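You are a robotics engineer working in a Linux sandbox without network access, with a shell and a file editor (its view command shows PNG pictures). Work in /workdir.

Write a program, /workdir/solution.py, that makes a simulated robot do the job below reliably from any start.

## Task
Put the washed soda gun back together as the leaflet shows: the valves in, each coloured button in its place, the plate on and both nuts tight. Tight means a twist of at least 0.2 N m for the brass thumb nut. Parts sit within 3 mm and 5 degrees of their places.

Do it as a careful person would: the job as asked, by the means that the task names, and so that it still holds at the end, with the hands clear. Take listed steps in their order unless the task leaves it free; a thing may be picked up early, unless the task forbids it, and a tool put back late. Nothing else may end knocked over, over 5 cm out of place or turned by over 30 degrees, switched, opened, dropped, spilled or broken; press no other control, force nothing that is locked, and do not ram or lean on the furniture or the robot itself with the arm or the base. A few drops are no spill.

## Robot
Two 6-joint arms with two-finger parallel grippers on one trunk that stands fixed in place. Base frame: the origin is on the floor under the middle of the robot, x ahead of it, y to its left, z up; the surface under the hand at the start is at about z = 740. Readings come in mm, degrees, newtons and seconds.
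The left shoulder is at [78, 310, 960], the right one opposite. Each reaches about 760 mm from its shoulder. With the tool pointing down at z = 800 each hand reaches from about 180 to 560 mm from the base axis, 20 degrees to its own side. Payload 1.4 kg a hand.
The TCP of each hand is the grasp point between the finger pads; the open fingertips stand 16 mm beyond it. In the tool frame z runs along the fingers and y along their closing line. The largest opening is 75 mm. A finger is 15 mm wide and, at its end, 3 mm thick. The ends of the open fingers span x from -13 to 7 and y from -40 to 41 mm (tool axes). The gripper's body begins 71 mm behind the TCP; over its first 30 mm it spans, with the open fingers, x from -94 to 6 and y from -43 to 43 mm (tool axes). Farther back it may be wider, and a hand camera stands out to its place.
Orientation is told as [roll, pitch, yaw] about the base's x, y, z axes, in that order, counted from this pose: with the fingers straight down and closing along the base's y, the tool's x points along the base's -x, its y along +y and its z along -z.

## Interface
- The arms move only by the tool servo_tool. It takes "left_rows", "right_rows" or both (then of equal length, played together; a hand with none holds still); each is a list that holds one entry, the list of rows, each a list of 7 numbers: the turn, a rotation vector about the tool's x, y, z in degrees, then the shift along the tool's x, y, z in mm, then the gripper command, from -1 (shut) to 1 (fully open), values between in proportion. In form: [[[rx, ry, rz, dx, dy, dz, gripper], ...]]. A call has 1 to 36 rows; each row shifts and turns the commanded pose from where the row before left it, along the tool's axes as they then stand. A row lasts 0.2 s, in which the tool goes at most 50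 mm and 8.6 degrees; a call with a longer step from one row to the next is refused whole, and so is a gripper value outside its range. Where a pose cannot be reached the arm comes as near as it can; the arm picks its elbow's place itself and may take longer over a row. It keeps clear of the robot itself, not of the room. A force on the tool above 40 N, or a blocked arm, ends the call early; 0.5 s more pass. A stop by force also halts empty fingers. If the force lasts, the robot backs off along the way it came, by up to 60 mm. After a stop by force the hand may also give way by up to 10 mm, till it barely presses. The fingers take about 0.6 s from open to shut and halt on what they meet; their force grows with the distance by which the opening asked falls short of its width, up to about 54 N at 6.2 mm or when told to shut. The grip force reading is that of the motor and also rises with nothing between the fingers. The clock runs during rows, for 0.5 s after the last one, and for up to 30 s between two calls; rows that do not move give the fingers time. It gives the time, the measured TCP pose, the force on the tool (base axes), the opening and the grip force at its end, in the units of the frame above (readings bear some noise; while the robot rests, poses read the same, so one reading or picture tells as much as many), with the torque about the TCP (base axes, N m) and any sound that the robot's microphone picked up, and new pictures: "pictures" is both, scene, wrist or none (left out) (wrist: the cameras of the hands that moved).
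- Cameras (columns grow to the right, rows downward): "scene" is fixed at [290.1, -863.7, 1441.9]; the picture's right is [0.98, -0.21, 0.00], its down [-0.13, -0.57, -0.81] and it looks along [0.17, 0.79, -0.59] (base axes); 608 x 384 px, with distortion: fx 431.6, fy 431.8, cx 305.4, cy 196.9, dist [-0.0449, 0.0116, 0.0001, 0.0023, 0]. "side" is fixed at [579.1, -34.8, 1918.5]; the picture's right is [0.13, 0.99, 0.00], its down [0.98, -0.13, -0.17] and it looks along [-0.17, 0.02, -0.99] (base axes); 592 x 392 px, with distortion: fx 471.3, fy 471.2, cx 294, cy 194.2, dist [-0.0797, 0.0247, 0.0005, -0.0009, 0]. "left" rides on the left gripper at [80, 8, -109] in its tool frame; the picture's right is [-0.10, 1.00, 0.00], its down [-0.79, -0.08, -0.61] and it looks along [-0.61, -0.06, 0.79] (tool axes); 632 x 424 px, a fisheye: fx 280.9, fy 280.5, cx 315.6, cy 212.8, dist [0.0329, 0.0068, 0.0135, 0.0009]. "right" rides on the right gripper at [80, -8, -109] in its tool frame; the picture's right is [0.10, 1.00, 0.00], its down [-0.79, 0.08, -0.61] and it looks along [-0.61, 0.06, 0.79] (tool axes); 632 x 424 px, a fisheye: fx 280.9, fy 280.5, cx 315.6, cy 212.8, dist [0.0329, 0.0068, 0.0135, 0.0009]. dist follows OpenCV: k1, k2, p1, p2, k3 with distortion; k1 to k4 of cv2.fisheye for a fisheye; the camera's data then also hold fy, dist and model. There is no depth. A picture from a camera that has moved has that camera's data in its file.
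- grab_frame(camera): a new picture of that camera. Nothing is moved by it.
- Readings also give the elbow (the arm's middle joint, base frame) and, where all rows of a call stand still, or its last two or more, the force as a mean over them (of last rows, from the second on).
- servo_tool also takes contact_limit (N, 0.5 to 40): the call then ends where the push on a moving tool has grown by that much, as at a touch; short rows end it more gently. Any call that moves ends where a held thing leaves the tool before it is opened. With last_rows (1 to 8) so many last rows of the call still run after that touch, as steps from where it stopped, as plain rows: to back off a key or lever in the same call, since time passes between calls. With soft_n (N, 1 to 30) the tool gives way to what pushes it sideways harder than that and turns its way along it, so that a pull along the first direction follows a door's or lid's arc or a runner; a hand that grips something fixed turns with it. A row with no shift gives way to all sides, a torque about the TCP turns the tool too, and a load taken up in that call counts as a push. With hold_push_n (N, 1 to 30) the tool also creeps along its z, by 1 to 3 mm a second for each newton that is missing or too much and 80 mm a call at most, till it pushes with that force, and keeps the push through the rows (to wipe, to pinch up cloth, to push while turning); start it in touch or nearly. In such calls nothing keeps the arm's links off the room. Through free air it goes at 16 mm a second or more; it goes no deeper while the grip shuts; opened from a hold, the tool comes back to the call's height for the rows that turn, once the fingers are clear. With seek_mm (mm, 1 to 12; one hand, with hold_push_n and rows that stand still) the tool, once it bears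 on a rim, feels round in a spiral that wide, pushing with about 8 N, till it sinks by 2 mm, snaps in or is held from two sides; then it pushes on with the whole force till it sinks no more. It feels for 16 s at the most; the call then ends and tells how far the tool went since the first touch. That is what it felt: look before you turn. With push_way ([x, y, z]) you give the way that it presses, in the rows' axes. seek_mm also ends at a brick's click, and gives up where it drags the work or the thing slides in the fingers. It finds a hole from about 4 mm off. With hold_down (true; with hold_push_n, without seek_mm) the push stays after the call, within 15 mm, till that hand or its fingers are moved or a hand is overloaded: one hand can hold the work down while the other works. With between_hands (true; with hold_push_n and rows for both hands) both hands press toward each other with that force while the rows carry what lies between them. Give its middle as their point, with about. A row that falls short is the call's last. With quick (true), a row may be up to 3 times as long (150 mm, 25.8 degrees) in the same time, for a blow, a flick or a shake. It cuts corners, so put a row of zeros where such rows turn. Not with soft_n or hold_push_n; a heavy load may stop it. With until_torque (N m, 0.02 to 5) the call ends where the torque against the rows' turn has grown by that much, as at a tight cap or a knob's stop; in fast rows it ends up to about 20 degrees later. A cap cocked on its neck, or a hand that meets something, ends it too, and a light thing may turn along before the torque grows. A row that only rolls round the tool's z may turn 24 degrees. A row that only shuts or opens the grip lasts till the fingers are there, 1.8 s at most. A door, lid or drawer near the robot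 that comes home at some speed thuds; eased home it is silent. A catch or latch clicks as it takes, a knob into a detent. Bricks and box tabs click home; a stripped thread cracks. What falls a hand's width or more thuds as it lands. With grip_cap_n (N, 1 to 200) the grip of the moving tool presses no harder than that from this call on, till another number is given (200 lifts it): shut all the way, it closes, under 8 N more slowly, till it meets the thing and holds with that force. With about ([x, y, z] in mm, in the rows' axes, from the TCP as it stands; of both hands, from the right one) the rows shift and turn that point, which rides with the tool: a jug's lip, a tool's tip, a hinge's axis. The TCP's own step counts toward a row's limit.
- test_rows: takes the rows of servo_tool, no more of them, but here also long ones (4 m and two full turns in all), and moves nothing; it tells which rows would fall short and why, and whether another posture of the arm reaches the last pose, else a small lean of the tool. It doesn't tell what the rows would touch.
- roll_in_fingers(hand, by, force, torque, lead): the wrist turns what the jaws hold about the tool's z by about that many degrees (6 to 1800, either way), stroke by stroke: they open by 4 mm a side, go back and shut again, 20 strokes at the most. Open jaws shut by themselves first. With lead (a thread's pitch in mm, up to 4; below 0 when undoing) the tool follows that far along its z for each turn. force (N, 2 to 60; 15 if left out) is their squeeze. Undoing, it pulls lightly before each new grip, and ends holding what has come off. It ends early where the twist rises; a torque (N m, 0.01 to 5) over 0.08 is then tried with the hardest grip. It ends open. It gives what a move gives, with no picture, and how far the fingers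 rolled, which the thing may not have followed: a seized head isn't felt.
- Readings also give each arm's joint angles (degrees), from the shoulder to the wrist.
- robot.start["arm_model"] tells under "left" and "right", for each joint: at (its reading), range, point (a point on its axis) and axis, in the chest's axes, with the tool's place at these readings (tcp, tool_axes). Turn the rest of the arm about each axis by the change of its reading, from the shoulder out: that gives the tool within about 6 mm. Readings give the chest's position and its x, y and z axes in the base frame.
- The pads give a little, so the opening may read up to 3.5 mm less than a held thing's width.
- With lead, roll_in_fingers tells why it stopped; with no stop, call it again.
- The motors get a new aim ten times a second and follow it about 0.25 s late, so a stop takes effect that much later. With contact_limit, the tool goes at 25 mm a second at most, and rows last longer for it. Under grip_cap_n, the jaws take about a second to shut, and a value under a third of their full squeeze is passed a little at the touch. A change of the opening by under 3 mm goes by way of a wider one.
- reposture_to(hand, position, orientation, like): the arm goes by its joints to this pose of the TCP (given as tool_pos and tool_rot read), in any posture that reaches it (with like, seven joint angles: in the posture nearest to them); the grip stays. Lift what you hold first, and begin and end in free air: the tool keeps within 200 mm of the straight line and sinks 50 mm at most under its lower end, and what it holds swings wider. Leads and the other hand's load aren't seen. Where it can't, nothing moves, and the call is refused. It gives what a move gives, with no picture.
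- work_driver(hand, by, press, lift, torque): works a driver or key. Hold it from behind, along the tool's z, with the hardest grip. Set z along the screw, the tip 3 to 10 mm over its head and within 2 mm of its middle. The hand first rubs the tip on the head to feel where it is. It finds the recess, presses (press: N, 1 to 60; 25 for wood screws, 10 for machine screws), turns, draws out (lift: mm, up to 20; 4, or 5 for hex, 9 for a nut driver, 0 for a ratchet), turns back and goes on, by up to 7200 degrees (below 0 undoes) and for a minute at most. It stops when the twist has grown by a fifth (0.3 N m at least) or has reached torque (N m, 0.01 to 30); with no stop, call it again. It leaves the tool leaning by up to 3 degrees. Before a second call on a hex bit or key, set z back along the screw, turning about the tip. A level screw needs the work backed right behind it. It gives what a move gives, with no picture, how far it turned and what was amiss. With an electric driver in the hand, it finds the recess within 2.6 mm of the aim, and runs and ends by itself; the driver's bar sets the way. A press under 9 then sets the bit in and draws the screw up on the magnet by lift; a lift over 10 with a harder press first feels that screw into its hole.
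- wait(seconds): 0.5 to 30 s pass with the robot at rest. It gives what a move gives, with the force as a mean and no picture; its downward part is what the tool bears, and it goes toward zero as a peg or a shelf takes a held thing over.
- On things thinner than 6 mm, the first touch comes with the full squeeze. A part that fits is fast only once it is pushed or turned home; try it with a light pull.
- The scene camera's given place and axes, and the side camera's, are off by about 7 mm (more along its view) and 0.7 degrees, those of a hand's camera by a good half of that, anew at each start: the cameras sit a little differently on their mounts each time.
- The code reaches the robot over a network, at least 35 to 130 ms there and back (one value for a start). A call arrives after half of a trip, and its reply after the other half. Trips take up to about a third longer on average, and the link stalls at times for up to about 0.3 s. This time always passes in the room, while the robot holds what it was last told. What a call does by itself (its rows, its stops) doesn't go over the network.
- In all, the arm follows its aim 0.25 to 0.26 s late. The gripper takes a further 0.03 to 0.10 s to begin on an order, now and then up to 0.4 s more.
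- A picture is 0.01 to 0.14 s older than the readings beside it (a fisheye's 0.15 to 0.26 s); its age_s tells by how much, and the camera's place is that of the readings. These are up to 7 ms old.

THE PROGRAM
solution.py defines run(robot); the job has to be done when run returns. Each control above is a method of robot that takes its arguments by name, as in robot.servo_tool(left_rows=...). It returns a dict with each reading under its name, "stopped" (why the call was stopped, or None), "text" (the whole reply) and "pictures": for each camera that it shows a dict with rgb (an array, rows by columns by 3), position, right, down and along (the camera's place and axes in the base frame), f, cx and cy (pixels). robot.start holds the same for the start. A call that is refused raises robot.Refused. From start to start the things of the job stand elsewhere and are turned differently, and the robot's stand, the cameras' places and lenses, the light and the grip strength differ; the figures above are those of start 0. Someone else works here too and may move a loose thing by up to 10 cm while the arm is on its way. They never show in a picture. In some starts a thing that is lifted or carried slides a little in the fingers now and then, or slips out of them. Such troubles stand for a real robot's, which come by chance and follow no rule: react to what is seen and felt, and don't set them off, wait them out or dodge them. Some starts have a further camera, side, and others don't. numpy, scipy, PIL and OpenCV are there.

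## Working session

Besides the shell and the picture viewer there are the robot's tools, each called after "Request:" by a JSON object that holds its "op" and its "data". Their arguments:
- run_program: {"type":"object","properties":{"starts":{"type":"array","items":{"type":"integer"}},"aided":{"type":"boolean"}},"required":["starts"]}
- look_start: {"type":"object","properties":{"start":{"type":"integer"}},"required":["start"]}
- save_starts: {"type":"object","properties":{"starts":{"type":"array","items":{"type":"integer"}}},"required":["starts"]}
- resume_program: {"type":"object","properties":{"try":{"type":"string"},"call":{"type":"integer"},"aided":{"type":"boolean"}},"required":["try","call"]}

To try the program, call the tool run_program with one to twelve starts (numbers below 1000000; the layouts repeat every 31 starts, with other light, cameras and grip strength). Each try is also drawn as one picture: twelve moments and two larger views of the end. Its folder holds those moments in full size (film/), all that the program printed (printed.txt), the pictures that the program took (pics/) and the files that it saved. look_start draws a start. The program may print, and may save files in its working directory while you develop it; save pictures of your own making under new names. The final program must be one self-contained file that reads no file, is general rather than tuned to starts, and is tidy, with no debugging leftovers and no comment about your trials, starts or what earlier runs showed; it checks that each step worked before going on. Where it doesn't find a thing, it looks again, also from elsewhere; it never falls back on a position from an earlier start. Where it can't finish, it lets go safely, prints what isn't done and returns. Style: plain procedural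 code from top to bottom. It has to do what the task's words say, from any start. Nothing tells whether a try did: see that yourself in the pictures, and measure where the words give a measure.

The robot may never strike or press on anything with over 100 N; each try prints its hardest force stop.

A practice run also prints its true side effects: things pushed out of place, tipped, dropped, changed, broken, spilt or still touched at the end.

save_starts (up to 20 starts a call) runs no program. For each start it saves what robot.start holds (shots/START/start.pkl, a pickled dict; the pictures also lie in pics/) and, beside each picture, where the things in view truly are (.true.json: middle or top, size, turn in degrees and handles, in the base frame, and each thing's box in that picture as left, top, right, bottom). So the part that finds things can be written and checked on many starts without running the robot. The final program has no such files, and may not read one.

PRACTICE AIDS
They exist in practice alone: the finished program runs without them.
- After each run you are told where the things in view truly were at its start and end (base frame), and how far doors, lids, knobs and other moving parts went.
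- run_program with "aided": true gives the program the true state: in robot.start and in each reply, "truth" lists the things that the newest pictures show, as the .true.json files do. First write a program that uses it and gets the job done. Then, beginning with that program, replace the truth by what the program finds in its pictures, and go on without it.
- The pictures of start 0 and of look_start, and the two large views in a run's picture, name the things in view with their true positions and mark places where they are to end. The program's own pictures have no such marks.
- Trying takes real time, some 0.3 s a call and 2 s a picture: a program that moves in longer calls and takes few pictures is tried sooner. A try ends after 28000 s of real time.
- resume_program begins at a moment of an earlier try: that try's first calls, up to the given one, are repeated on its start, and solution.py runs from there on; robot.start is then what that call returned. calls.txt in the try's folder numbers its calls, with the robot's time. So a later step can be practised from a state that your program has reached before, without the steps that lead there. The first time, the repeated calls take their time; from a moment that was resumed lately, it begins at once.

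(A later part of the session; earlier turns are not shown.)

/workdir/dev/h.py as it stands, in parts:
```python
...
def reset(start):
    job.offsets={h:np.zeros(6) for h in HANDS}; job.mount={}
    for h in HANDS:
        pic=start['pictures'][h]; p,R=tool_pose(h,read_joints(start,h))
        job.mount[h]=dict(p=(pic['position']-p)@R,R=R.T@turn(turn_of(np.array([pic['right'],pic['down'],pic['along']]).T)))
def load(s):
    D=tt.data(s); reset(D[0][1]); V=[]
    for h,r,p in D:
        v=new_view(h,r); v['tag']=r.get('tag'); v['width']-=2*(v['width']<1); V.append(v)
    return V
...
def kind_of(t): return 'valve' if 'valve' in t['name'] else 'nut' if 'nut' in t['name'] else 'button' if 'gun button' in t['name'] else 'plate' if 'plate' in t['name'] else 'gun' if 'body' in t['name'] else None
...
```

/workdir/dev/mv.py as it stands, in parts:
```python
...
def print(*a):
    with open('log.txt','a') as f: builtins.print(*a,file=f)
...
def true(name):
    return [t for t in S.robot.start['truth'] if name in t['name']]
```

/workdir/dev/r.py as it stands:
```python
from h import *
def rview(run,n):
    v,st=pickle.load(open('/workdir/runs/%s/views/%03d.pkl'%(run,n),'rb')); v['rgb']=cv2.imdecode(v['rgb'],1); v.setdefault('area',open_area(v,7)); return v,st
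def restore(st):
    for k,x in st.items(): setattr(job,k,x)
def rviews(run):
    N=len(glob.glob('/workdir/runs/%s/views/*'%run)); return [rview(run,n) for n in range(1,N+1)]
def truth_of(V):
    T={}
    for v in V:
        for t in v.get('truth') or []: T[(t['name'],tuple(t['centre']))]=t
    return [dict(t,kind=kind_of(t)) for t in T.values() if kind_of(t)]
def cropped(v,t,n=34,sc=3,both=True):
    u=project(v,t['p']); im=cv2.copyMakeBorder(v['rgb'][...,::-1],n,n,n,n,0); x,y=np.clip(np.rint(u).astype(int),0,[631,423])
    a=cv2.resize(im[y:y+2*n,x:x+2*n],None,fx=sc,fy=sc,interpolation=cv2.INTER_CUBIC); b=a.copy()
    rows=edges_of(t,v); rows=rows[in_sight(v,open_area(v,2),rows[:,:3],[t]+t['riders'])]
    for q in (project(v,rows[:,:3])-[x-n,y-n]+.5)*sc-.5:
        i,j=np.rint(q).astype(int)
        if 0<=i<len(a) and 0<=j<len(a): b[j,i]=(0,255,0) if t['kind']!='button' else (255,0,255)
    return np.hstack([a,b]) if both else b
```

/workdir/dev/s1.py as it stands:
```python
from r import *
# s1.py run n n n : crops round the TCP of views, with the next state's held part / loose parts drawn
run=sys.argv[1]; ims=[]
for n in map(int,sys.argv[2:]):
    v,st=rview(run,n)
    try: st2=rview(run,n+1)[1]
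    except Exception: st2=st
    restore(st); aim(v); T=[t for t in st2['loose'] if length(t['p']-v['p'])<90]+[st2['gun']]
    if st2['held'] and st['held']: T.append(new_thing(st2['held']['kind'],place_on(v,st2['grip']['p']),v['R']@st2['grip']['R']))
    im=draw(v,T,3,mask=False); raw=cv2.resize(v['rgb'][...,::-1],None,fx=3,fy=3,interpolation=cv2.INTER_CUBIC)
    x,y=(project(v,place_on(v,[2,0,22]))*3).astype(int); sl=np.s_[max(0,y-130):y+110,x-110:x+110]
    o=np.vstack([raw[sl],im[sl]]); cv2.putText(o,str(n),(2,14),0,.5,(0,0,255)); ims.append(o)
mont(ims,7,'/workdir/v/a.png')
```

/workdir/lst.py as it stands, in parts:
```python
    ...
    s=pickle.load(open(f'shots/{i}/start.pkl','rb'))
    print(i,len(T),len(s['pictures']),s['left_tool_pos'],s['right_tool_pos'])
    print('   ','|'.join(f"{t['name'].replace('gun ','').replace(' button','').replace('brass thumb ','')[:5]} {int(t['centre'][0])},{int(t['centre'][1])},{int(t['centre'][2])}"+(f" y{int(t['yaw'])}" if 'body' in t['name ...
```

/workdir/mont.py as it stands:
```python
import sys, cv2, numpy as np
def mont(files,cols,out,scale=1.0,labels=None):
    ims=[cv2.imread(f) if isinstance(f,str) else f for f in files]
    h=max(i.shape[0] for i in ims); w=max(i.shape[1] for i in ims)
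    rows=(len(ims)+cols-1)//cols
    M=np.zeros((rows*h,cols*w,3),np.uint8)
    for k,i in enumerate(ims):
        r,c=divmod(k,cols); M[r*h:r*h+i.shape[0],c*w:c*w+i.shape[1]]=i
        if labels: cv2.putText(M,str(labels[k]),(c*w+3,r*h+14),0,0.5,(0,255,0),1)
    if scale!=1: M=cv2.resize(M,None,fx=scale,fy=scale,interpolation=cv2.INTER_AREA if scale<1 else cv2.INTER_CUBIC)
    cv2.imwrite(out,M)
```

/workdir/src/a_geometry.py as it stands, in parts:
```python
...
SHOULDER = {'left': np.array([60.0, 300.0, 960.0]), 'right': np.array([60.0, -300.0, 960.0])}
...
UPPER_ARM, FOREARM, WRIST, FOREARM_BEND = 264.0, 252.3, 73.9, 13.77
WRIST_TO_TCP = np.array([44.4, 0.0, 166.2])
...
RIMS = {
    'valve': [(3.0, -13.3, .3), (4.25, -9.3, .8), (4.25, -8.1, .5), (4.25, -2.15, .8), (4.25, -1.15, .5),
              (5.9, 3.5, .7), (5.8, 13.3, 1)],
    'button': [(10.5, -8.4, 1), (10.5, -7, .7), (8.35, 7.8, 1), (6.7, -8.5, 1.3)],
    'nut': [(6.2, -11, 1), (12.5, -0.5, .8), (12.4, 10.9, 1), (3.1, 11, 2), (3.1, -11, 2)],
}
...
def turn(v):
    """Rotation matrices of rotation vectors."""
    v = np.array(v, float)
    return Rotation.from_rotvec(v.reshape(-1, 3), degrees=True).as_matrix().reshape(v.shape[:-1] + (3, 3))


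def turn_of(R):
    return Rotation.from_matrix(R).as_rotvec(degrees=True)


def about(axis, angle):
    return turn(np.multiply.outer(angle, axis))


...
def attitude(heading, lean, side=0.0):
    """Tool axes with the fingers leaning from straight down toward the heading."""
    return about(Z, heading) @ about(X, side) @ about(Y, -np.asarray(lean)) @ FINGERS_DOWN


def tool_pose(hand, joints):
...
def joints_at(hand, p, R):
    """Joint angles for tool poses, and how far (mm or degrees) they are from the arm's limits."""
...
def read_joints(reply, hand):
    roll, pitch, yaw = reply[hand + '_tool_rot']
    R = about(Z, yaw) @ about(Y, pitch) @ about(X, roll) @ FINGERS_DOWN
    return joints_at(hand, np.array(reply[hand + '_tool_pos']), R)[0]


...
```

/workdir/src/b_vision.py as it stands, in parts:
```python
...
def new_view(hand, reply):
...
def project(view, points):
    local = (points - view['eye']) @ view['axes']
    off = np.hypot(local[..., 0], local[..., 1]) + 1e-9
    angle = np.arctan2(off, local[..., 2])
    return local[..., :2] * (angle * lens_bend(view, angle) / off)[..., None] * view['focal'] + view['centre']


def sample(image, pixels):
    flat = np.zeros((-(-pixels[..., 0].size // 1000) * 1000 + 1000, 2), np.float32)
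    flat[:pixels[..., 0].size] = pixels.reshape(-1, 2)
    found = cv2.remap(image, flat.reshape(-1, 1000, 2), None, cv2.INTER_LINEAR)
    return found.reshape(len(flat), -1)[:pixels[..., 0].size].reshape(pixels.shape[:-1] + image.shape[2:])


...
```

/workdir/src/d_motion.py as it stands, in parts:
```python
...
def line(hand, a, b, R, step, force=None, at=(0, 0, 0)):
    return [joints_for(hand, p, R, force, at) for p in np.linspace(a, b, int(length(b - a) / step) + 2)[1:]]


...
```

Request:
{"op": "run_program", "data": {"starts": [0,1,6], "aided": true}}

```text
start 0: the program ran to its end; ended at 202 s after 82 calls; force stops 0; side effects: none; picture: runs/024_start0/film.png
truly, at the start (base frame, mm): soda gun body middle [488.0, 63.0, 805.0], turned -90.0 degrees; gun valve middle [257.0, 177.0, 753.0], turned 56.0 degrees; blue gun button middle [401.0, 66.0, 758.0], turned 94.0 degrees; gun valve middle [578.0, 234.0, 753.0], turned -150.0 degrees; brown gun button middle [314.0, -205.0, 758.0], turned 45.0 degrees; gun valve middle [555.0, 91.0, 763.0], turned -11.0 degrees; yellow gun button middle [557.0, -229.0, 758.0], turned 128.0 degrees; gun valve middle [573.0, 410.0, 745.0], turned -5.0 degrees; green gun button middle [300.0, -24.0, 758.0], turned 55.0 degrees; gun valve middle [363.0, 10.0, 763.0], turned 171.0 degrees; red gun button middle [284.0, -67.0, 758.0], turned 156.0 degrees; gun valve middle [559.0, 185.0, 763.0], turned 4.0 degrees; orange gun button middle [492.0, -308.0, 748.0], turned 2.0 degrees; button plate middle [353.0, 216.0, 761.0], turned -90.0 degrees; brass thumb nut middle [444.0, 219.0, 761.0], turned -23.0 degrees; brass thumb nut middle [373.0, -156.0, 761.0], turned -133.0 degrees
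truly, at the end (base frame, mm): soda gun body middle [488.0, 63.0, 805.0], turned -90.0 degrees; gun valve middle [257.0, 177.0, 753.0], turned 56.0 degrees; blue gun button middle [401.0, 66.0, 758.0], turned 94.0 degrees; gun valve middle [578.0, 234.0, 753.0], turned -150.0 degrees; brown gun button middle [314.0, -205.0, 758.0], turned 45.0 degrees; gun valve middle [555.0, 91.0, 763.0], turned -11.0 degrees; yellow gun button middle [557.0, -229.0, 758.0], turned 128.0 degrees; gun valve middle [573.0, 410.0, 745.0], turned -5.0 degrees; green gun button middle [300.0, -24.0, 758.0], turned 55.0 degrees; gun valve middle [363.0, 10.0, 763.0], turned 171.0 degrees; red gun button middle [284.0, -67.0, 758.0], turned 156.0 degrees; gun valve middle [559.0, 185.0, 763.0], turned 4.0 degrees; orange gun button middle [492.0, -308.0, 748.0], turned 2.0 degrees; button plate middle [353.0, 216.0, 761.0], turned -90.0 degrees; brass thumb nut middle [444.0, 219.0, 761.0], turned -23.0 degrees; brass thumb nut middle [373.0, -156.0, 761.0], turned -133.0 degrees

start 1: the program crashed; ended at 180 s after 74 calls; force stops 0; side effects: none; picture: runs/024_start1/film.png
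truly, at the start (base frame, mm): soda gun body middle [543.0, 17.0, 805.0], turned 100.0 degrees; gun valve middle [520.0, 324.0, 763.0], turned -108.0 degrees; blue gun button middle [499.0, -187.0, 758.0], turned 159.0 degrees; gun valve middle [651.0, -5.0, 753.0], turned -20.0 degrees; brown gun button middle [638.0, 106.0, 748.0], turned -146.0 degrees; gun valve middle [326.0, 105.0, 763.0], turned -18.0 degrees; yellow gun button middle [411.0, -10.0, 758.0], turned -50.0 degrees; gun valve middle [338.0, 19.0, 763.0], turned 62.0 degrees; green gun button middle [542.0, -358.0, 748.0], turned 169.0 degrees; gun valve middle [590.0, 339.0, 753.0], turned -106.0 degrees; red gun button middle [457.0, -189.0, 758.0], turned -5.0 degrees; gun valve middle [349.0, -88.0, 763.0], turned 12.0 degrees; orange gun button middle [356.0, 58.0, 758.0], turned 158.0 degrees; button plate middle [400.0, 155.0, 761.0], turned -90.0 degrees; brass thumb nut middle [420.0, -384.0, 751.0], turned 112.0 degrees; brass thumb nut middle [482.0, -395.0, 751.0], turned -179.0 degrees
truly, at the end (base frame, mm): soda gun body middle [543.0, 17.0, 805.0], turned 100.0 degrees; gun valve middle [520.0, 324.0, 763.0], turned -108.0 degrees; blue gun button middle [499.0, -187.0, 758.0], turned 159.0 degrees; gun valve middle [651.0, -5.0, 753.0], turned -20.0 degrees; brown gun button middle [638.0, 106.0, 748.0], turned -146.0 degrees; gun valve middle [326.0, 105.0, 763.0], turned -18.0 degrees; yellow gun button middle [411.0, -10.0, 758.0], turned -50.0 degrees; gun valve middle [338.0, 19.0, 763.0], turned 62.0 degrees; green gun button middle [542.0, -358.0, 748.0], turned 169.0 degrees; gun valve middle [590.0, 339.0, 753.0], turned -106.0 degrees; red gun button middle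 [457.0, -189.0, 758.0], turned -5.0 degrees; gun valve middle [349.0, -88.0, 763.0], turned 12.0 degrees; orange gun button middle [356.0, 58.0, 758.0], turned 158.0 degrees; button plate middle [400.0, 155.0, 761.0], turned -90.0 degrees; brass thumb nut middle [420.0, -384.0, 751.0], turned 112.0 degrees; brass thumb nut middle [482.0, -395.0, 751.0], turned -179.0 degrees
Traceback (most recent call last):
  File "solution.py", line 1771, in run
    follow(hand, [before] * 2 + [j + ahead for j in [top + un] * 2 + [top] * 2 + list(rest)])
    ~~~~~~^^^^^^^^^^^^^^^^^^^^^^^^^^^^^^^^^^^^^^^^^^^^^^^^^^^^^^^^^^^^^^^^^^^^^^^^^^^^^^^^^^^
  File "solution.py", line 821, in follow
    raise Trouble(stopped)
<run_path>.Trouble: stopped in row 2 (left hand): the arm was blocked (forearm on something outside); the commanded pose is now the measured one

start 6: the program crashed; ended at 180 s after 74 calls; force stops 0; side effects: none; picture: runs/024_start6/film.png
truly, at the start (base frame, mm): soda gun body middle [590.0, -19.0, 804.0], turned -174.0 degrees; gun valve middle [637.0, 344.0, 753.0], turned 95.0 degrees; blue gun button middle [554.0, -348.0, 748.0], turned -142.0 degrees; gun valve middle [510.0, 228.0, 763.0], turned 56.0 degrees; brown gun button middle [576.0, -127.0, 758.0], turned 10.0 degrees; gun valve middle [630.0, 311.0, 763.0], turned 115.0 degrees; yellow gun button middle [416.0, -118.0, 758.0], turned 130.0 degrees; gun valve middle [612.0, 99.0, 763.0], turned -152.0 degrees; green gun button middle [542.0, -188.0, 758.0], turned -35.0 degrees; gun valve middle [683.0, 254.0, 753.0], turned -90.0 degrees; red gun button middle [387.0, -222.0, 758.0], turned 109.0 degrees; gun valve middle [391.0, 253.0, 763.0], turned 164.0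 degrees; orange gun button middle [504.0, -132.0, 758.0], turned 115.0 degrees; button plate middle [443.0, 157.0, 761.0], turned -90.0 degrees; brass thumb nut middle [454.0, -232.0, 761.0], turned -132.0 degrees; brass thumb nut middle [387.0, -72.0, 761.0], turned -98.0 degrees
truly, at the end (base frame, mm): soda gun body middle [590.0, -19.0, 804.0], turned -174.0 degrees; gun valve middle [637.0, 344.0, 753.0], turned 95.0 degrees; blue gun button middle [554.0, -348.0, 748.0], turned -142.0 degrees; gun valve middle [510.0, 228.0, 763.0], turned 56.0 degrees; brown gun button middle [576.0, -127.0, 758.0], turned 10.0 degrees; gun valve middle [630.0, 311.0, 763.0], turned 115.0 degrees; yellow gun button middle [416.0, -118.0, 758.0], turned 130.0 degrees; gun valve middle [612.0, 99.0, 763.0], turned -152.0 degrees; green gun button middle [542.0, -188.0, 758.0], turned -35.0 degrees; gun valve middle [683.0, 254.0, 753.0], turned -90.0 degrees; red gun button middle [387.0, -222.0, 758.0], turned 109.0 degrees; gun valve middle [391.0, 253.0, 763.0], turned 164.0 degrees; orange gun button middle [504.0, -132.0, 758.0], turned 115.0 degrees; button plate middle [443.0, 157.0, 761.0], turned -90.0 degrees; brass thumb nut middle [454.0, -232.0, 761.0], turned -132.0 degrees; brass thumb nut middle [387.0, -72.0, 761.0], turned -98.0 degrees
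Traceback (most recent call last):
  File "solution.py", line 1771, in run
    follow(hand, [before] * 2 + [j + ahead for j in [top + un] * 2 + [top] * 2 + list(rest)])
    ~~~~~~^^^^^^^^^^^^^^^^^^^^^^^^^^^^^^^^^^^^^^^^^^^^^^^^^^^^^^^^^^^^^^^^^^^^^^^^^^^^^^^^^^^
  File "solution.py", line 821, in follow
    raise Trouble(stopped)
<run_path>.Trouble: stopped in row 3 (left hand): the arm was blocked; the commanded pose is now the measured one
```

View /workdir/runs/024_start1/film.png

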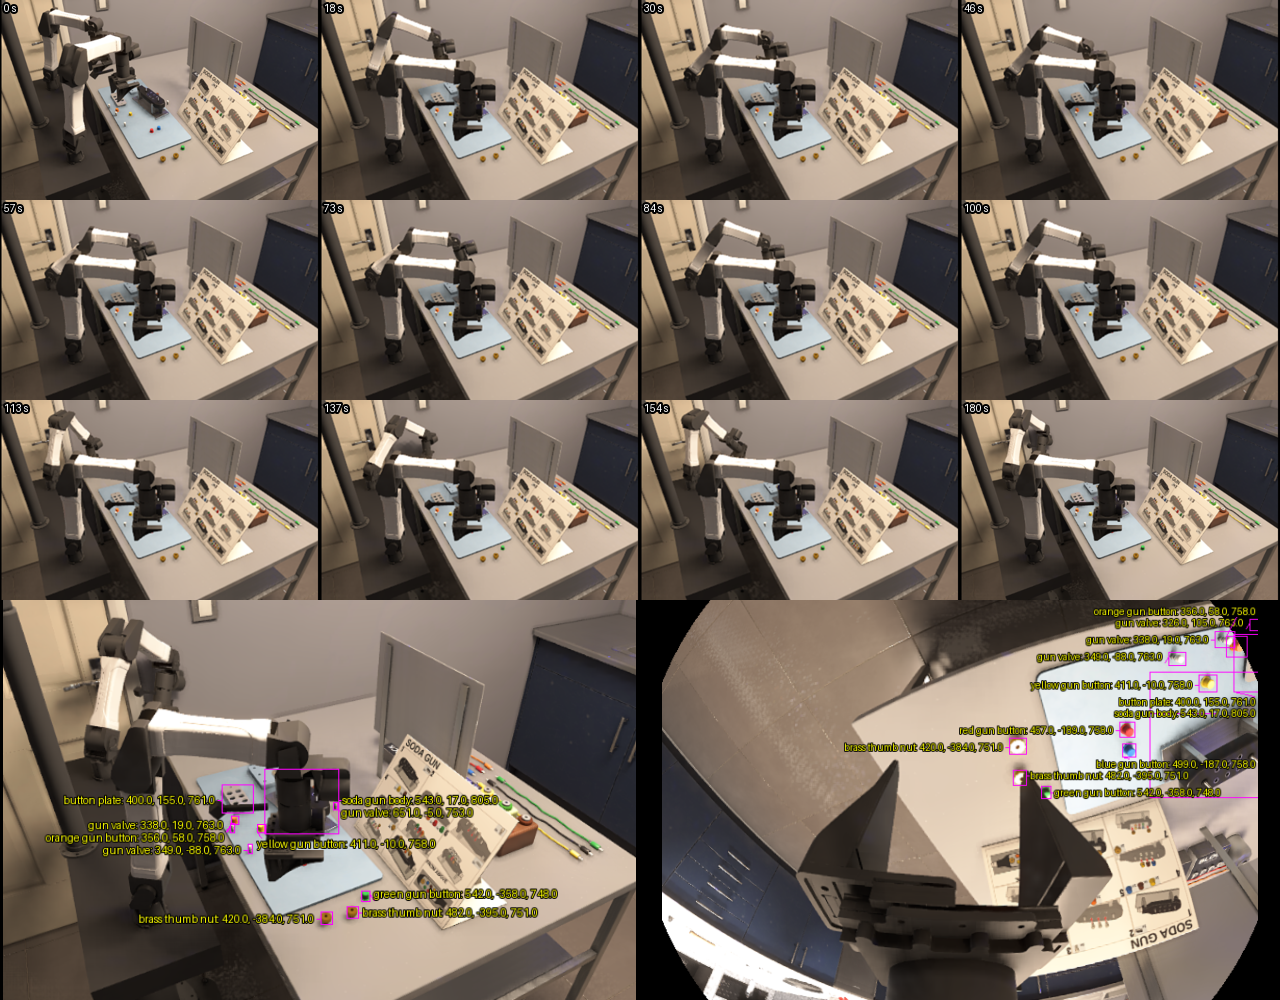

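```bash
cd /workdir; tail -4 runs/024_start1/log.txt | cut -c1-200;  tail -4 runs/024_start6/log.txt | cut -c1-200; cat > dev/f3.py <<'EOF'
from h import *
np.set_printoptions(precision=2,suppress=True,linewidth=200)
O=pickle.load(open('/workdir/runs/024_start0/fine.pkl','rb'))
for v in range(4):
    A=[o for o in O if o['variant']==v]
    e=np.array([(tool_pose('left',o['q'])[0]-tool_pose('left',o['goal'])[0])@about(Z,o['goal'][0]) for o in A])
    L=np.array([o['goal']-o['q'] for o in A])
    print(v,'e',e.mean(0),e.std(0),'lag',L.mean(0),L.std(0)); print(e[:,0],'\n',e[:,2])
EOF
cd dev; python f3.py
```

```text
176/1   . 71 l 10 [420.1 512.3 787.9] off [-0.4  7.   4.2] F [0.5, 1.1, 0.8] Mz 0.02 w 10.5 
177/1   . 72 l 2 [420.5 511.5 855.7] off [-3.2  1.5 -4.3] F [0.7, 0.3, -1.5] Mz -0.02 w 10.5 
179/1   . 73 l 10 [232.3 496.4 868.8] off [ 5.2 -2.8  8.8] F [1.3, -4.0, 2.1] Mz -0.01 w 10.5  ('the left forearm leant on something, up to 10 N', '')
180/1   . 74 l 11 [232.6 495.1 866.7] off [ 5.2  2.  79.5] F [-0.6, -0.5, 0.3] Mz -0.03 w 10.5 stopped in row 2 (left hand): the arm was blocked (forearm on something outside); the commanded pose is n
176/2   . 71 l 10 [421.2 511.6 787.3] off [0.7 6.3 3.6] F [-0.1, 0.0, 2.0] Mz -0.02 w 10.3 
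177/2   . 72 l 2 [421.3 510.9 856.9] off [-2.4  0.9 -3.1] F [0.3, -0.1, -0.5] Mz -0.05 w 10.3 
179/2   . 73 l 10 [236.4 494.1 868.9] off [ 9.3 -5.1  8.9] F [0.2, -5.8, 0.6] Mz 0.01 w 10.3  ('the left forearm leant on something, up to 14 N', '')
180/2   . 74 l 11 [237.6 493.9 854.1] off [10.2  0.8 66.9] F [1.1, -0.5, -0.5] Mz 0.0 w 10.3 stopped in row 3 (left hand): the arm was blocked; the commanded pose is now the measured one ('the left fo
0 e [-0.21  0.77 -0.73] [0.88 1.28 1.99] lag [-0.15 -0.11  0.08 -0.18  0.09 -0.13] [0.19 0.26 0.38 0.38 0.22 0.28]
[-1.15  0.23 -0.04 -0.45 -1.84 -1.05 -0.31 -0.09 -0.86  0.07  0.12  1.   -1.54  0.34  1.08  1.18] 
 [-2.7  -1.44 -4.04 -0.23 -3.75 -4.01 -1.37  1.59  0.16  0.96  2.09  2.25  0.01  0.15 -1.16 -0.15]
1 e [ 0.01  0.21 -0.05] [0.75 1.64 1.23] lag [-0.13  0.    0.01 -0.07  0.21 -0.12] [0.24 0.25 0.4  0.35 0.22 0.21]
[-0.51  0.28  0.37 -0.61 -1.09 -0.34 -0.89 -0.77  0.25 -0.73  0.74  0.33  1.66 -0.03  1.2   0.35] 
 [-0.25 -0.63 -0.89 -0.23 -3.4   1.02  0.69 -0.76 -0.05  1.17  2.2   1.47  0.13 -0.8  -0.35 -0.06]
2 e [-0.27 -0.24  0.12] [0.93 1.86 1.12] lag [-0.06 -0.05  0.15 -0.29  0.2  -0.01] [0.24 0.25 0.47 0.31 0.21 0.26]
[-0.86 -1.47  1.27 -0.78 -1.24 -1.86 -1.26 -0.12 -0.04  0.11  1.13 -0.13 -0.54 -0.17  1.14  0.51] 
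 [ 0.02 -1.23  0.19 -0.62 -0.73 -0.32 -0.44 -0.48  1.64  0.92  3.09  1.49 -0.54 -1.24  0.29 -0.09]
3 e [-0.44  0.07 -0.61] [0.83 1.66 2.08] lag [-0.08 -0.02 -0.03 -0.13  0.15 -0.13] [0.23 0.27 0.42 0.38 0.13 0.19]
[-1.25 -0.96 -0.76 -1.79 -1.5  -1.26 -0.34 -1.38 -0.56 -0.18  0.44  0.31  0.41  0.45  0.75  0.66] 
 [-1.11 -0.58 -1.64 -1.38 -7.72 -1.31  0.25  0.91  0.34  0.03  2.38  0.67 -0.31 -0.62  0.33 -0.08]
```

```bash
cd /workdir; ls runs/024_start1/film runs/024_start1; cd dev; python - <<'EOF'
from h import *
R=attitude(50,-25); p=SHOULDER['left']*[1,1,0]+about(Z,50)@X*260+860*Z
q,room=joints_at('left',p,R); print(q,room)
w=p-R@WRIST_TO_TCP; print('J5',w)
s=np.radians([q[1],q[1]+q[2]-FOREARM_BEND]); r=20+np.cumsum(np.sin(s)*[264,252.3]); z=960+np.cumsum(np.cos(s)*[264,252.3])
print([(60+a*np.cos(np.radians(50)),300+a*np.sin(np.radians(50)),b) for a,b in zip(r,z)])
F=sorted(glob.glob('/workdir/runs/024_start1/film/*'))
a=cv2.imread([f for f in F if 'scene' in f or True][-1]); print(F[-3:],a.shape)
ims=[cv2.imread(sorted(glob.glob('/workdir/runs/024_start%d/film/*'%s))[-1]) for s in (0,1,6)]
cv2.imwrite('/workdir/v/a.png',np.hstack([cv2.resize(i[:260,:330],None,fx=1.4,fy=1.4) for i in ims]))
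EOF
```

```text
runs/024_start1:
calls.txt
film
film.png
log.txt
pics
printed.txt
solution.py

runs/024_start1/film:
00_0s.png
01_18s.png
02_30s.png
03_46s.png
04_57s.png
05_73s.png
06_84s.png
07_100s.png
08_113s.png
09_137s.png
10_154s.png
11_180s.png
[50.   36.36 94.21 74.43  0.    0.  ] 13.571253423111187
J5 [298.14 583.8  991.86]
[(np.float64(173.46088166500937), np.float64(435.2174133431814), np.float64(1172.6015788781724)), (np.float64(318.2146673160215), np.float64(607.7282574343874), np.float64(1058.8402488462127))]
['/workdir/runs/024_start1/film/09_137s.png', '/workdir/runs/024_start1/film/10_154s.png', '/workdir/runs/024_start1/film/11_180s.png'] (400, 640, 3)
```

View /workdir/v/a.png

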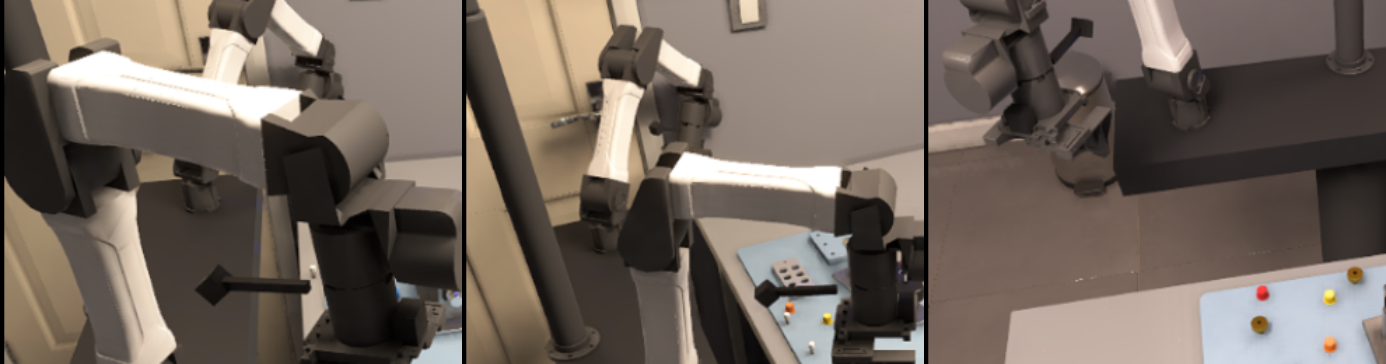

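```bash
cd /workdir; ls shots | wc -l; cd dev; cat > f4.py <<'EOF'
from h import *
ims=[]
for s in range(31):
    st=pickle.load(open('/workdir/shots/%d/start.pkl'%s,'rb')); reset(st)
    v=new_view('left',st)
    xs,ys=np.meshgrid(np.arange(250,750,4.),np.arange(800,400,-2.5))
    im=sample(v['rgb'],project(v,np.stack([xs,ys,0*xs+740],-1)))[...,::-1].copy()
    for y in (550,600,650,700): cv2.line(im,(0,int((800-y)/2.5)),(12 if y!=600 else 30,int((800-y)/2.5)),(0,0,255),1)
    cv2.putText(im,str(s),(90,150),0,.5,(0,0,255)); ims.append(im)
    T={}
    for f in glob.glob('/workdir/shots/%d/pics/*.true.json'%s):
        J=json.load(open(f)); J=J['things'] if isinstance(J,dict) and 'things' in J else J
        for t in J: T[(t['name'],tuple(t['centre']))]=t
    P=np.array([k[1] for k,t in T.items() if kind_of(t) in RIMS])
    print(s,P[:,1].max(),P[:,1].min(),[(k[0],k[1]) for k,t in T.items() if not kind_of(t) and 'board' not in k[0]],end=' | ')
mont(ims,8,'/workdir/v/a.png')
EOF
rm ../v/a.png; python f4.py
```

```text
34
0 410.0 -308.0 [] | 1 339.0 -395.0 [] | 2 475.0 -217.0 [] | 3 397.0 -335.0 [] | 4 362.0 -346.0 [('door lever', (139.0, 672.0, 1021.0))] | 5 280.0 -389.0 [] | 6 344.0 -348.0 [] | 7 270.0 -266.0 [('door lever', (89.0, 672.0, 1021.0))] | 8 343.0 -311.0 [] | 9 387.0 -267.0 [] | 10 323.0 -336.0 [] | 11 369.0 -271.0 [] | 12 369.0 -370.0 [] | 13 272.0 -424.0 [] | 14 286.0 -263.0 [] | 15 333.0 -371.0 [] | 16 367.0 -309.0 [] | 17 320.0 -366.0 [] | 18 299.0 -420.0 [] | 19 363.0 -336.0 [] | 20 373.0 -226.0 [] | 21 232.0 -309.0 [] | 22 273.0 -439.0 [] | 23 421.0 -324.0 [] | 24 350.0 -293.0 [] | 25 339.0 -380.0 [] | 26 420.0 -325.0 [] | 27 215.0 -407.0 [] | 28 355.0 -350.0 [] | 29 397.0 -7.0 [] | 30 325.0 -279.0 [] | 
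```

View /workdir/v/a.png

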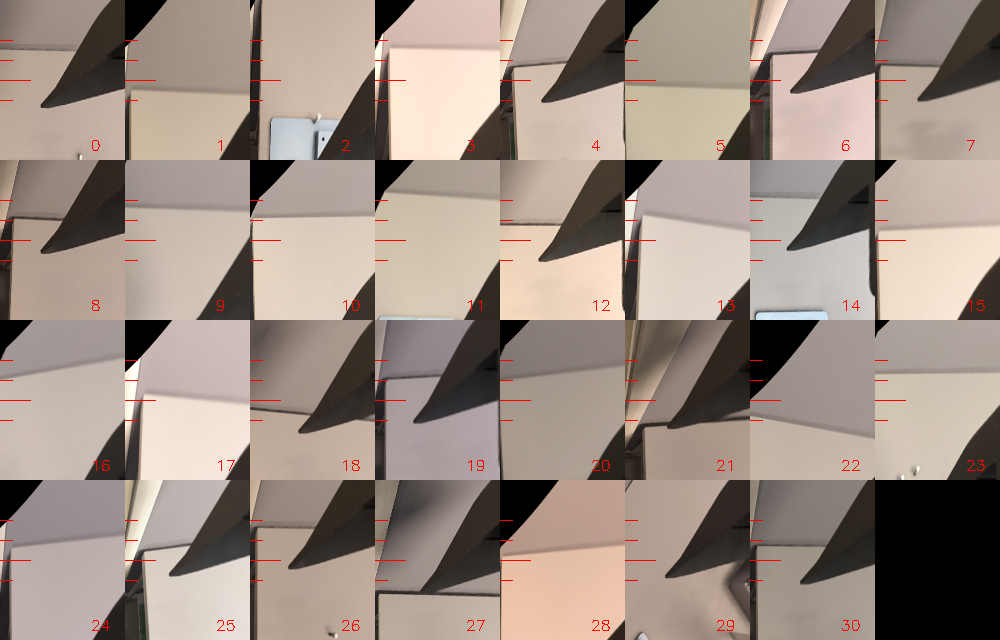

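```bash
cd /workdir/dev; cat >> f3.py <<'EOF'
for k in dict.fromkeys(o['key'] for o in O):
    A=[o for o in O if o['key']==k]
    e=np.array([(tool_pose('left',o['q'])[0]-tool_pose('left',o['goal'])[0])@about(Z,o['goal'][0]) for o in A])
    L=np.array([o['goal']-o['q'] for o in A])
    print(k,'t',e[:,1],'lag',L.mean(0),'sd',L.std(0))
EOF
python f3.py | tail -8; for s in 1 6; do grep ' l 1[01] ' ../runs/024_start$s/log.txt | awk '{for(i=1;i<=NF;i++) if($i=="off") {s=""; for(j=i+1;$j!="F";j++) s=s" "$j; printf "%s", s}} NR%8==0{print ""}' | sed 's/  */ /g; s/\[ /[/g; s/ \]/]/g'; echo; done
```

```text
(380, 10, 900) t [-0.03 -1.55 -1.76 -1.32  0.19 -1.18 -1.51 -0.77] lag [ 0.07  0.08 -0.36  0.25  0.17  0.07] sd [0.08 0.19 0.18 0.15 0.08 0.14]
(470, 15, 895) t [-0.89 -1.49 -2.04 -1.35 -0.32 -1.35 -1.7  -1.29] lag [ 0.09 -0.08 -0.11  0.06  0.17  0.09] sd [0.06 0.32 0.56 0.38 0.11 0.09]
(520, 20, 900) t [-0.57 -2.11 -3.29 -2.12 -0.29 -1.34 -0.46 -2.63] lag [ 0.11 -0.12 -0.29 -0.    0.15  0.18] sd [0.09 0.36 0.33 0.28 0.11 0.15]
(420, 8, 890) t [-0.44 -0.25 -2.26 -0.1   0.33 -0.75 -2.55 -1.2 ] lag [ 0.06  0.15 -0.23  0.07  0.14  0.07] sd [0.11 0.23 0.27 0.19 0.11 0.15]
(320, 10, 790) t [-0.57  1.04  0.58  0.64  1.12  1.6   0.23  0.68] lag [-0.14 -0.01  0.21 -0.4   0.08 -0.18] sd [0.08 0.12 0.19 0.22 0.12 0.1 ]
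(450, 10, 790) t [ 2.09 -0.12  1.9   0.56  2.36  1.38  1.87  0.42] lag [-0.2   0.06  0.36 -0.41  0.15 -0.27] sd [0.08 0.08 0.17 0.2  0.11 0.07]
(420, 45, 790) t [1.7  2.14 2.31 2.13 2.2  3.1  2.13 3.07] lag [-0.5  -0.1   0.35 -0.61  0.56 -0.42] sd [0.07 0.14 0.22 0.22 0.14 0.1 ]
(260, -25, 790) t [2.8  1.9  1.77 2.75 2.66 2.4  0.96 1.59] lag [-0.34 -0.33  0.47 -0.32 -0.12 -0.3 ] sd [0.08 0.13 0.15 0.11 0.09 0.13]
 [2.3 0.9 4.4] [1. 0.7 4.7] [0.8 1. 3.8] [1.8 0.5 4.8] [1.6 2. 5.5] [2.2 1.9 5.2] [1.3 1. 4.7] [2.1 1.5 5.5]
 [0.5 2.1 -3.9] [2.6 0.2 6.8] [2.9 0.4 6.4] [1.6 2.2 1.8] [0.9 1.8 0.4] [1.8 0.8 6.7] [1. 1.3 6.5] [2.3 1.4 7.4]
 [-0.9 2. -6.4] [1. 2.1 10.2] [-0.7 1.3 5.1] [-0.7 2.3 -2.1] [0.4 2.3 -4.8] [-0.2 2.2 5.8] [0.9 -0.1 7.5] [-2.2 1.7 -2.2]
 [1.9 2.1 3.8] [3.3 1.1 5.8] [1.9 1.1 6.5] [2.3 2.1 7.6] [2.6 2. 6.8] [1.6 1.4 7.2] [0.9 0.4 6.1] [2.3 1.8 8.3]
 [1.3 0.9 -0.4] [1. 3.5 4.4] [0.5 4.5 5.] [0.3 4. 4.7] [0.2 4.6 5.2] [0.2 4.7 5.7] [0.7 4.6 5.5] [1. 3.7 5.7]
 [0.3 4.5 6.] [0.9 4.6 9.2] [0.8 5.8 8.] [-0.9 4.5 7.4] [1.4 5.1 9.] [0.6 5.2 8.6] [0. 4.1 5.8] [-0.2 4.9 7.9]
 [1.2 5.6 8.9] [-0.3 6. 5.9] [-0.2 4.5 5.1] [0.6 4.9 5.1] [-0.2 5.9 5.3] [0. 5.6 4.5] [0.2 7.1 4.9] [-0.3 5.8 4.]
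 [-0.4 7. 4.2] [5.2 -2.8 8.8] [5.2 2. 79.5]
 [-2.8 0.1 2.9] [2.2 1.2 5.1] [3.1 2. 4.9] [0.2 1.9 6.] [2.4 1.1 5.] [2.2 1.3 4.7] [3.2 1.2 4.8] [1.5 1.2 2.7]
 [4.1 2. 4.] [0.1 3.9 -6.1] [1.3 1.9 6.2] [0.8 -0.4 4.4] [1.8 1.3 2.9] [1.2 1.8 3.] [2.1 1.4 4.4] [1.2 -0.5 6.4]
 [3. 1.9 4.1] [-0.5 1.9 -8.6] [0.7 1.6 0.5] [-0.2 0.4 5.] [-2.3 2. -10.9] [0.5 2.8 -7.5] [-0.6 2.4 -5.] [-0.1 0.7 8.2]
 [0. 1.5 -0.2] [4. 0.7 5.1] [1.5 1.4 4.2] [3.3 -0.7 5.8] [1. 1.7 5.3] [1.7 1.4 6.9] [2.9 1.2 6.] [1.6 0.6 5.2]
 [2.2 0.7 7.6] [4.2 1.1 -1.1] [1.6 3.9 4.6] [1.2 4.5 5.3] [1.9 5.2 4.8] [1.8 6.4 6.3] [1.5 2.7 6.4] [2.5 4.9 5.9]
 [1.3 4.5 5.4] [0.7 5. 6.4] [1.9 4.5 9.9] [0.3 5.5 7.2] [2. 5.1 7.4] [1.2 4.9 9.8] [1.3 5.3 8.3] [1.6 6.1 9.]
 [1. 4.9 9.] [0.6 7.3 9.7] [-0. 5.3 5.] [-0.2 5.9 6.9] [1.4 5.7 4.4] [1.1 5.5 4.9] [0.1 5. 5.2] [0.4 6.1 5.8]
 [-0. 8. 4.5] [0.7 6.3 3.6] [9.3 -5.1 8.9] [10.2 0.8 66.9]
```

```bash
cd /workdir/dev; cat > f5.py <<'EOF'
from h import *
from scipy.optimize import least_squares
np.set_printoptions(precision=2,suppress=True,linewidth=200)
O=[o for o in pickle.load(open('/workdir/runs/024_start0/fine.pkl','rb')) if o['variant'] in (1,2)]
st=pickle.load(open('/workdir/shots/0/start.pkl','rb')); p0,R0=tool_pose('left',read_joints(st,'left')); print(p0,st['left_tool_rot'],st['left_joint angles'],read_joints(st,'left'))
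G=np.array([o['goal'] for o in O]); Q=np.array([o['q'] for o in O])
def res(x):
    p,R=tool_pose('left',G); T=turn(x[:3]); q=joints_at('left',p0+x[3:6]+(p-p0)@T.T,T@R)[0]-x[6:12]
    pm,Rm=tool_pose('left',Q); pq,Rq=tool_pose('left',q)
    return np.r_[((pm-pq)/[1,1,1.5]).ravel(),(turn_of(Rm@Rq.swapaxes(1,2))/.2).ravel(),x[6:]/.5]
for free in (0,1):
    f=least_squares(lambda x:res(x*np.r_[[free]*6,[1]*6]),np.zeros(12)); r=f.fun; n=len(O)
    print(free,f.x,r[:3*n].reshape(-1,3).std(0)*[1,1,1.5],r[3*n:6*n].reshape(-1,3).std(0)*.2)
for s in range(0,12):
    st=pickle.load(open('/workdir/shots/%d/start.pkl'%s,'rb')); print(st['left_tool_pos'],st['left_tool_rot'],st['right_tool_pos'],st['right_tool_rot'])
EOF
python f5.py
```

```text
[ 275.7  443.8 1007.9] [0.7, 0.0, 0.2] [-28.6, 5.4, 0.0, 92.6, 81.7, 90.6, -28.5] [28.62  5.4  92.65 81.62  0.62 28.42]
0 [ 0.    4.02  0.29 -0.21  1.29  0.88 -0.03 -0.08  0.17 -0.23  0.15 -0.02] [0.71 1.58 1.17] [0.13 0.18 0.11]
1 [-0.    0.16 -0.05 -2.03  0.51  1.4   0.   -0.47  0.55 -0.06  0.17  0.05] [0.77 0.86 1.25] [0.12 0.17 0.11]
[275.7, 443.8, 1007.9] [0.7, 0.0, 0.2] [301.9, -140.1, 1010.0] [0.1, 0.2, 0.1]
[257.8, 93.2, 1011.5] [0.0, -0.4, -0.2] [296.7, -150.9, 1012.0] [0.5, -0.1, 0.0]
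[306.6, 247.2, 1010.3] [-0.5, 0.0, 0.0] [260.9, -74.4, 1011.0] [-0.2, 0.5, 0.1]
[301.7, 142.1, 1010.9] [-0.4, 0.1, 0.0] [304.6, -145.0, 1013.9] [0.3, -1.2, 0.2]
[277.2, 441.7, 1008.5] [0.7, 0.0, 0.3] [294.3, -155.8, 1010.7] [0.3, 0.1, 0.1]
[303.6, 140.7, 1010.3] [0.4, -0.3, -0.1] [252.5, -102.1, 1010.4] [0.3, 0.1, 0.2]
[258.2, 470.6, 1009.9] [0.6, 0.1, 0.0] [267.0, -455.0, 1008.4] [-0.7, 0.0, -0.2]
[274.7, 445.4, 1009.5] [0.6, 0.1, 0.2] [285.0, -169.4, 1011.6] [0.2, 0.7, 0.5]
[265.3, 462.2, 1009.2] [0.5, 0.1, 0.0] [255.3, -98.9, 1010.4] [-0.1, -0.4, 0.1]
[305.2, 251.6, 1011.4] [0.3, -0.2, 0.0] [397.3, -303.0, 884.6] [-0.4, -0.1, 0.0]
[305.5, 131.3, 1012.3] [-0.4, 0.0, -0.2] [296.5, -150.4, 1011.8] [0.4, 0.1, 0.2]
[306.0, 133.9, 1011.8] [0.3, -0.2, -0.3] [261.4, -75.5, 1012.2] [0.4, 0.1, 0.1]
```

```bash
cd /workdir; for d in runs/022_*; do echo == $d; awk '/  view /{v=$NF} /held scores/{h=$4; m=$5; dp=$6; a=$7; getline; l=$0; getline n; split(n,w," "); if (w[2]!="put" || w[3]=="start") if (w[2]!="home") printf "v%s %s/%s %s%s | ", v, h, m, (m>h+0.12? "MOVED " dp " " a : ""), (w[2]=="put"?"S":"")}' $d/log.txt; echo; done; grep -h "is not as it was" -B1 runs/022_*/log.txt | grep sight | sed 's/  */ /g; s/\[ /[/g; s/ \]/]/g' | cut -c1-200
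```

```text
== runs/022_start0
v30 0.75/0.75  | v35 0.35/0.35  | v40 0.38/0.42  | v53 0.62/0.61  | v54 0.66/0.69  | v55 0.57/0.6 S | v67 0.07/0.18  | v79 0.67/0.66  | v80 0.77/0.8  | v81 0.57/0.56 S | v83 0.05/0.18 MOVED 5.47 35.0 | v110 0.83/0.83  | v111 0.66/0.66  | v112 0.47/0.47 S | v114 0.14/0.22  | v132 0.67/0.67  | v133 0.85/0.85  | v134 0.54/0.59 S | 
== runs/022_start1
v25 0.46/0.5  | v30 0.85/0.85  | v40 0.53/0.51  | v41 0.41/0.42  | v42 0.38/0.4 S | v52 0.66/0.66  | v53 0.63/0.63  | v54 0.63/0.65 S | 
== runs/022_start2
v29 0.76/0.76  | v30 0.75/0.75  | v31 0.39/0.44 S | v41 0.12/0.22  | v75 0.49/0.49  | v80 0.47/0.47  | v85 0.41/0.41  | v91 0.26/0.34  | v119 0.47/0.51  | v120 0.54/0.57  | v121 0.48/0.53 S | 
== runs/022_start6
v24 0.45/0.47  | 
== runs/022_start7
v31 0.61/0.62  | v81 0.61/0.61  | v82 0.64/0.64  | v83 0.46/0.47 S | v85 0.14/0.26  | v105 0.42/0.44  | v106 0.59/0.59  | v107 0.37/0.46 S | v109 -0.01/0.18 MOVED 9.04 0.0 | v127 0.73/0.71  | v128 0.67/0.69  | v129 0.42/0.43 S | 
== runs/022_start9
v25 0.36/0.38  | v31 0.37/0.43  | v36 0.36/0.39  | v41 0.71/0.74  | v47 0.67/0.7  | v61 0.78/0.75  | v62 0.52/0.52  | v63 0.47/0.48 S | v65 -0.03/0.15 MOVED 9.05 0.0 | v73 0.8/0.79  | v74 0.61/0.62  | v75 0.54/0.55 S | v81 0.62/0.65  | v82 0.76/0.76  | v83 0.55/0.55 S | v89 -0.01/0.14 MOVED 9.02 10.0 | v111 0.5/0.53  | v112 0.53/0.57  | v113 0.31/0.47 MOVED 6.0 10.0S | v122 0.51/0.54  | v123 0.65/0.66  | v124 0.55/0.58 S | 
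503/86 sight valve [400.83 320.79 763.38] moved [-2.55 6.34 -0.01] tilt 0.0 0.16 reverse 0.2 ('gun va', [402.0, 312.0, 756.0], 'tilt', 82, 'yaw', 30.0)
638/112 sight valve [474.14 -221.33 763.38] moved [-11.4 5.98 -0.] tilt 0.01 0.17 reverse 0.16 ('gun va', [476.0, -230.0, 756.0], 'tilt', 82, 'yaw', 57.0)
564/158 sight valve [370.23 115.23 763.6] moved [12.97 -3.15 -0.04] tilt 0.01 0.26 reverse 0.21 ('gun va', [362.0, 110.0, 756.0], 'tilt', 82, 'yaw', 53.0)
337/157 sight valve [379.05 267.72 763.49] moved [0.33 -10.13 0.01] tilt 0.01 0.01 reverse 0.01 ('gun va', [333.0, 261.0, 763.0], 'tilt', 0, 'yaw', 165.0)
593/236 sight valve [362.42 296.44 763.65] moved [-5.12 -2.08 -0.04] tilt 0.0 0.22 reverse 0.14 ('gun va', [358.0, 292.0, 756.0], 'tilt', 82, 'yaw', 64.0)
711/253 sight valve [400.69 -172.04 763.36] moved [-15.47 -12.62 -0.01] tilt 0.0 0.05 reverse 0.03 ('gun va', [369.0, -177.0, 763.0], 'tilt', 0, 'yaw', -112.0)
508/94 sight valve [348.24 207.76 763.33] moved [0.27 -0.64 0.01] tilt 0.01 0.24 reverse 0.22 ('gun va', [359.0, 197.0, 756.0], 'tilt', 82, 'yaw', 7.0)
```

```bash
cd /workdir; W=170 ./lg 022_start1 245 266 'held scores' | cut -c1-175; cd dev; rm ../v/a.png; python s1.py 022_start1 42 43 44 45 47 48 49
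```

```text
v 245/51 . 77 r 2 [406.3 -31.3 881.1] off [-1.5 1.3 -1.3] F [0.4, 0.8, -0.2] Mz 0.01 w 10.3 
v42 245/51 gun [434.92 -14.29 840.57] moved [-0.72 0.7 -0.33] tilt 0.58 0.71
v42 245/51 held [3.23 0.44 20.93] axis [-0.16 -0. -0.99] moved [0.03 0.11 -0.01] 0.38 at [406.17 -30.6 859.91] ('gun va', [413.0, -34.0, 862.0], 'tilt', 1, 'yaw', -36.0)
v42 245/51 put start [-1.04 1.68 22.26] over entry 5.78
v42 248/51 . 78 r 10 [409.7 -32.3 870.3] off [-1.7 2.5 7.9] F [1.2, 1.5, 4.0] Mz 0.0 w 10.3 
v42 248/51 . 79 r 2 [409.1 -31.4 871.] off [-0.6 0.9 0.7] F [2.7, 2.1, 1.2] Mz 0.0 w 10.3 
v43 248/51 gun [435.86 -14.52 840.37] moved [0.94 -0.23 -0.2] tilt 0.53 0.7
v43 248/51 held [3.3 0.41 20.96] axis [-0.16 -0. -0.99] moved [0.07 -0.03 0.03] 0.23 at [409.02 -30.8 849.79] ('gun va', [415.0, -34.0, 851.0], 'tilt', 0, 'yaw', -37.0)
v43 248/51 put 0 off [-0.02 -0.16 12.34] over entry -4.16 tilt 0.68
v43 251/51 . 80 r 6 [408.6 -31.3 869.8] off [1.2 2.6 18.3] F [1.0, 0.5, 6.9] Mz 0.01 w 10.3 
v43 252/51 . 81 r 2 [408.5 -31. 871.] off [-0.2 0.3 1.3] F [2.5, 1.0, 1.7] Mz 0.0 w 10.3 
v44 252/51 gun [435.34 -13.84 840.3] moved [-0.52 0.69 -0.07] tilt 0.5 0.69
v44 252/52 held [3.3 0.51 20.94] axis [-0.16 -0.01 -0.99] moved [0. 0.1 -0.02] 0.3 at [408.41 -30.22 849.84] ('gun va', [415.0, -34.0, 851.0], 'tilt', 1, 'yaw', -37.0)
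v44 252/52 home 3 [-0.02 -0.05 12.52]
v44 254/52 . 82 r 6 [408.7 -31.7 868.7] off [5.6 5.7 28.7] F [-1.4, -1.0, 8.1] Mz -0.01 w 10.3 
v44 255/52 . 83 r 2 [408. -31.1 870.8] off [-0.7 0.6 2.2] F [2.1, 1.0, 0.2] Mz -0.04 w 10.3 
v45 255/52 gun [435.03 -13.81 840.12] moved [-0.31 0.03 -0.17] tilt 0.56 0.67
v45 255/52 held [3.27 0.54 20.91] axis [-0.16 -0.01 -0.99] moved [-0.03 0.02 -0.03] 0.32 at [407.96 -30.27 849.66] ('gun va', [415.0, -34.0, 852.0], 'tilt', 1, 'yaw', -37
v45 255/52 home 7 [-0.14 0.01 12.5]
v45 256/52 . 84 r 3 [405. -33.5 876.3] off [-3.7 -3.1 -10.6] F [0.6, -1.0, -1.0] Mz 0.01 w 10.3 
v46 259/52 . 85 r 10 [411.6 -30.6 869.5] off [-1.2 2.8 6.9] F [-0.6, 0.1, 1.6] Mz 0.03 w 10.3 
v46 260/52 . 86 r 2 [411.4 -29.9 869.] off [-0.2 0.7 -0.5] F [1.7, 1.4, 0.5] Mz -0.01 w 10.3 
v47 260/52 gun [435.83 -14.8 840.34] moved [0.8 -0.99 0.22] tilt 0.64 0.75
v47 260/52 held [3.32 0.62 20.93] axis [-0.15 -0.01 -0.99] moved [0.06 0.08 0.03] 0.34 at [411.22 -29.08 847.79] ('gun va', [417.0, -32.0, 850.0], 'tilt', 0, 'yaw', -37.0
v47 260/52 put 0 off [2.95 -0.99 10.33] over entry -6.18 tilt 1.12
v47 262/52 . 87 r 6 [411.6 -29.9 859.] off [2.7 2.6 7.6] F [0.0, 1.1, 0.9] Mz 0.04 w 10.3 
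v47 263/52 . 88 r 2 [411. -28.8 859.] off [-0.6 1.1 -0.] F [0.2, -1.1, 1.4] Mz 0.03 w 10.3 
v48 263/52 gun [435.4 -13.81 840.06] moved [-0.43 0.99 -0.28] tilt 0.64 0.74
v48 263/52 held [3.53 0.22 22.11] axis [0.44 -0.01 -0.9] moved [0.21 -0.4 1.17] 0.36 at [411.14 -28.24 836.62] ('gun va', [418.0, -32.0, 840.0], 'tilt', 1, 'yaw', -37.0)
v48 263/52 home 3 [10.35 -4.02 2.11]
v48 264/52 . 89 r 2 [411.5 -29.4 859.3] off [0.5 -0.6 0.3] F [2.2, 0.3, 1.3] Mz 0.02 w 22.1 
v48 266/52 . 90 r 6 [409.3 -31.2 891.] off [-3.2 -2.5 -9.7] F [-2.7, -2.2, -1.7] Mz 0.01 w 22.1 
v49 266/52 gun [435.21 -13.24 840.03] moved [-0.19 0.56 -0.03] tilt 0.57 0.68
v49 266/53 seated [-0.06 -0.11 -0.74] 0.7 0.63 ('gun va', [417.0, -32.0, 834.0], 'tilt', 0, 'yaw', -37.0) ('soda g', [459.0, 7.0, 805.0], 'tilt', 0, 'yaw', 57.0)
v49 266/53 FIT valve None [415.98 298.95 763.39] left 3.29 10.0
```

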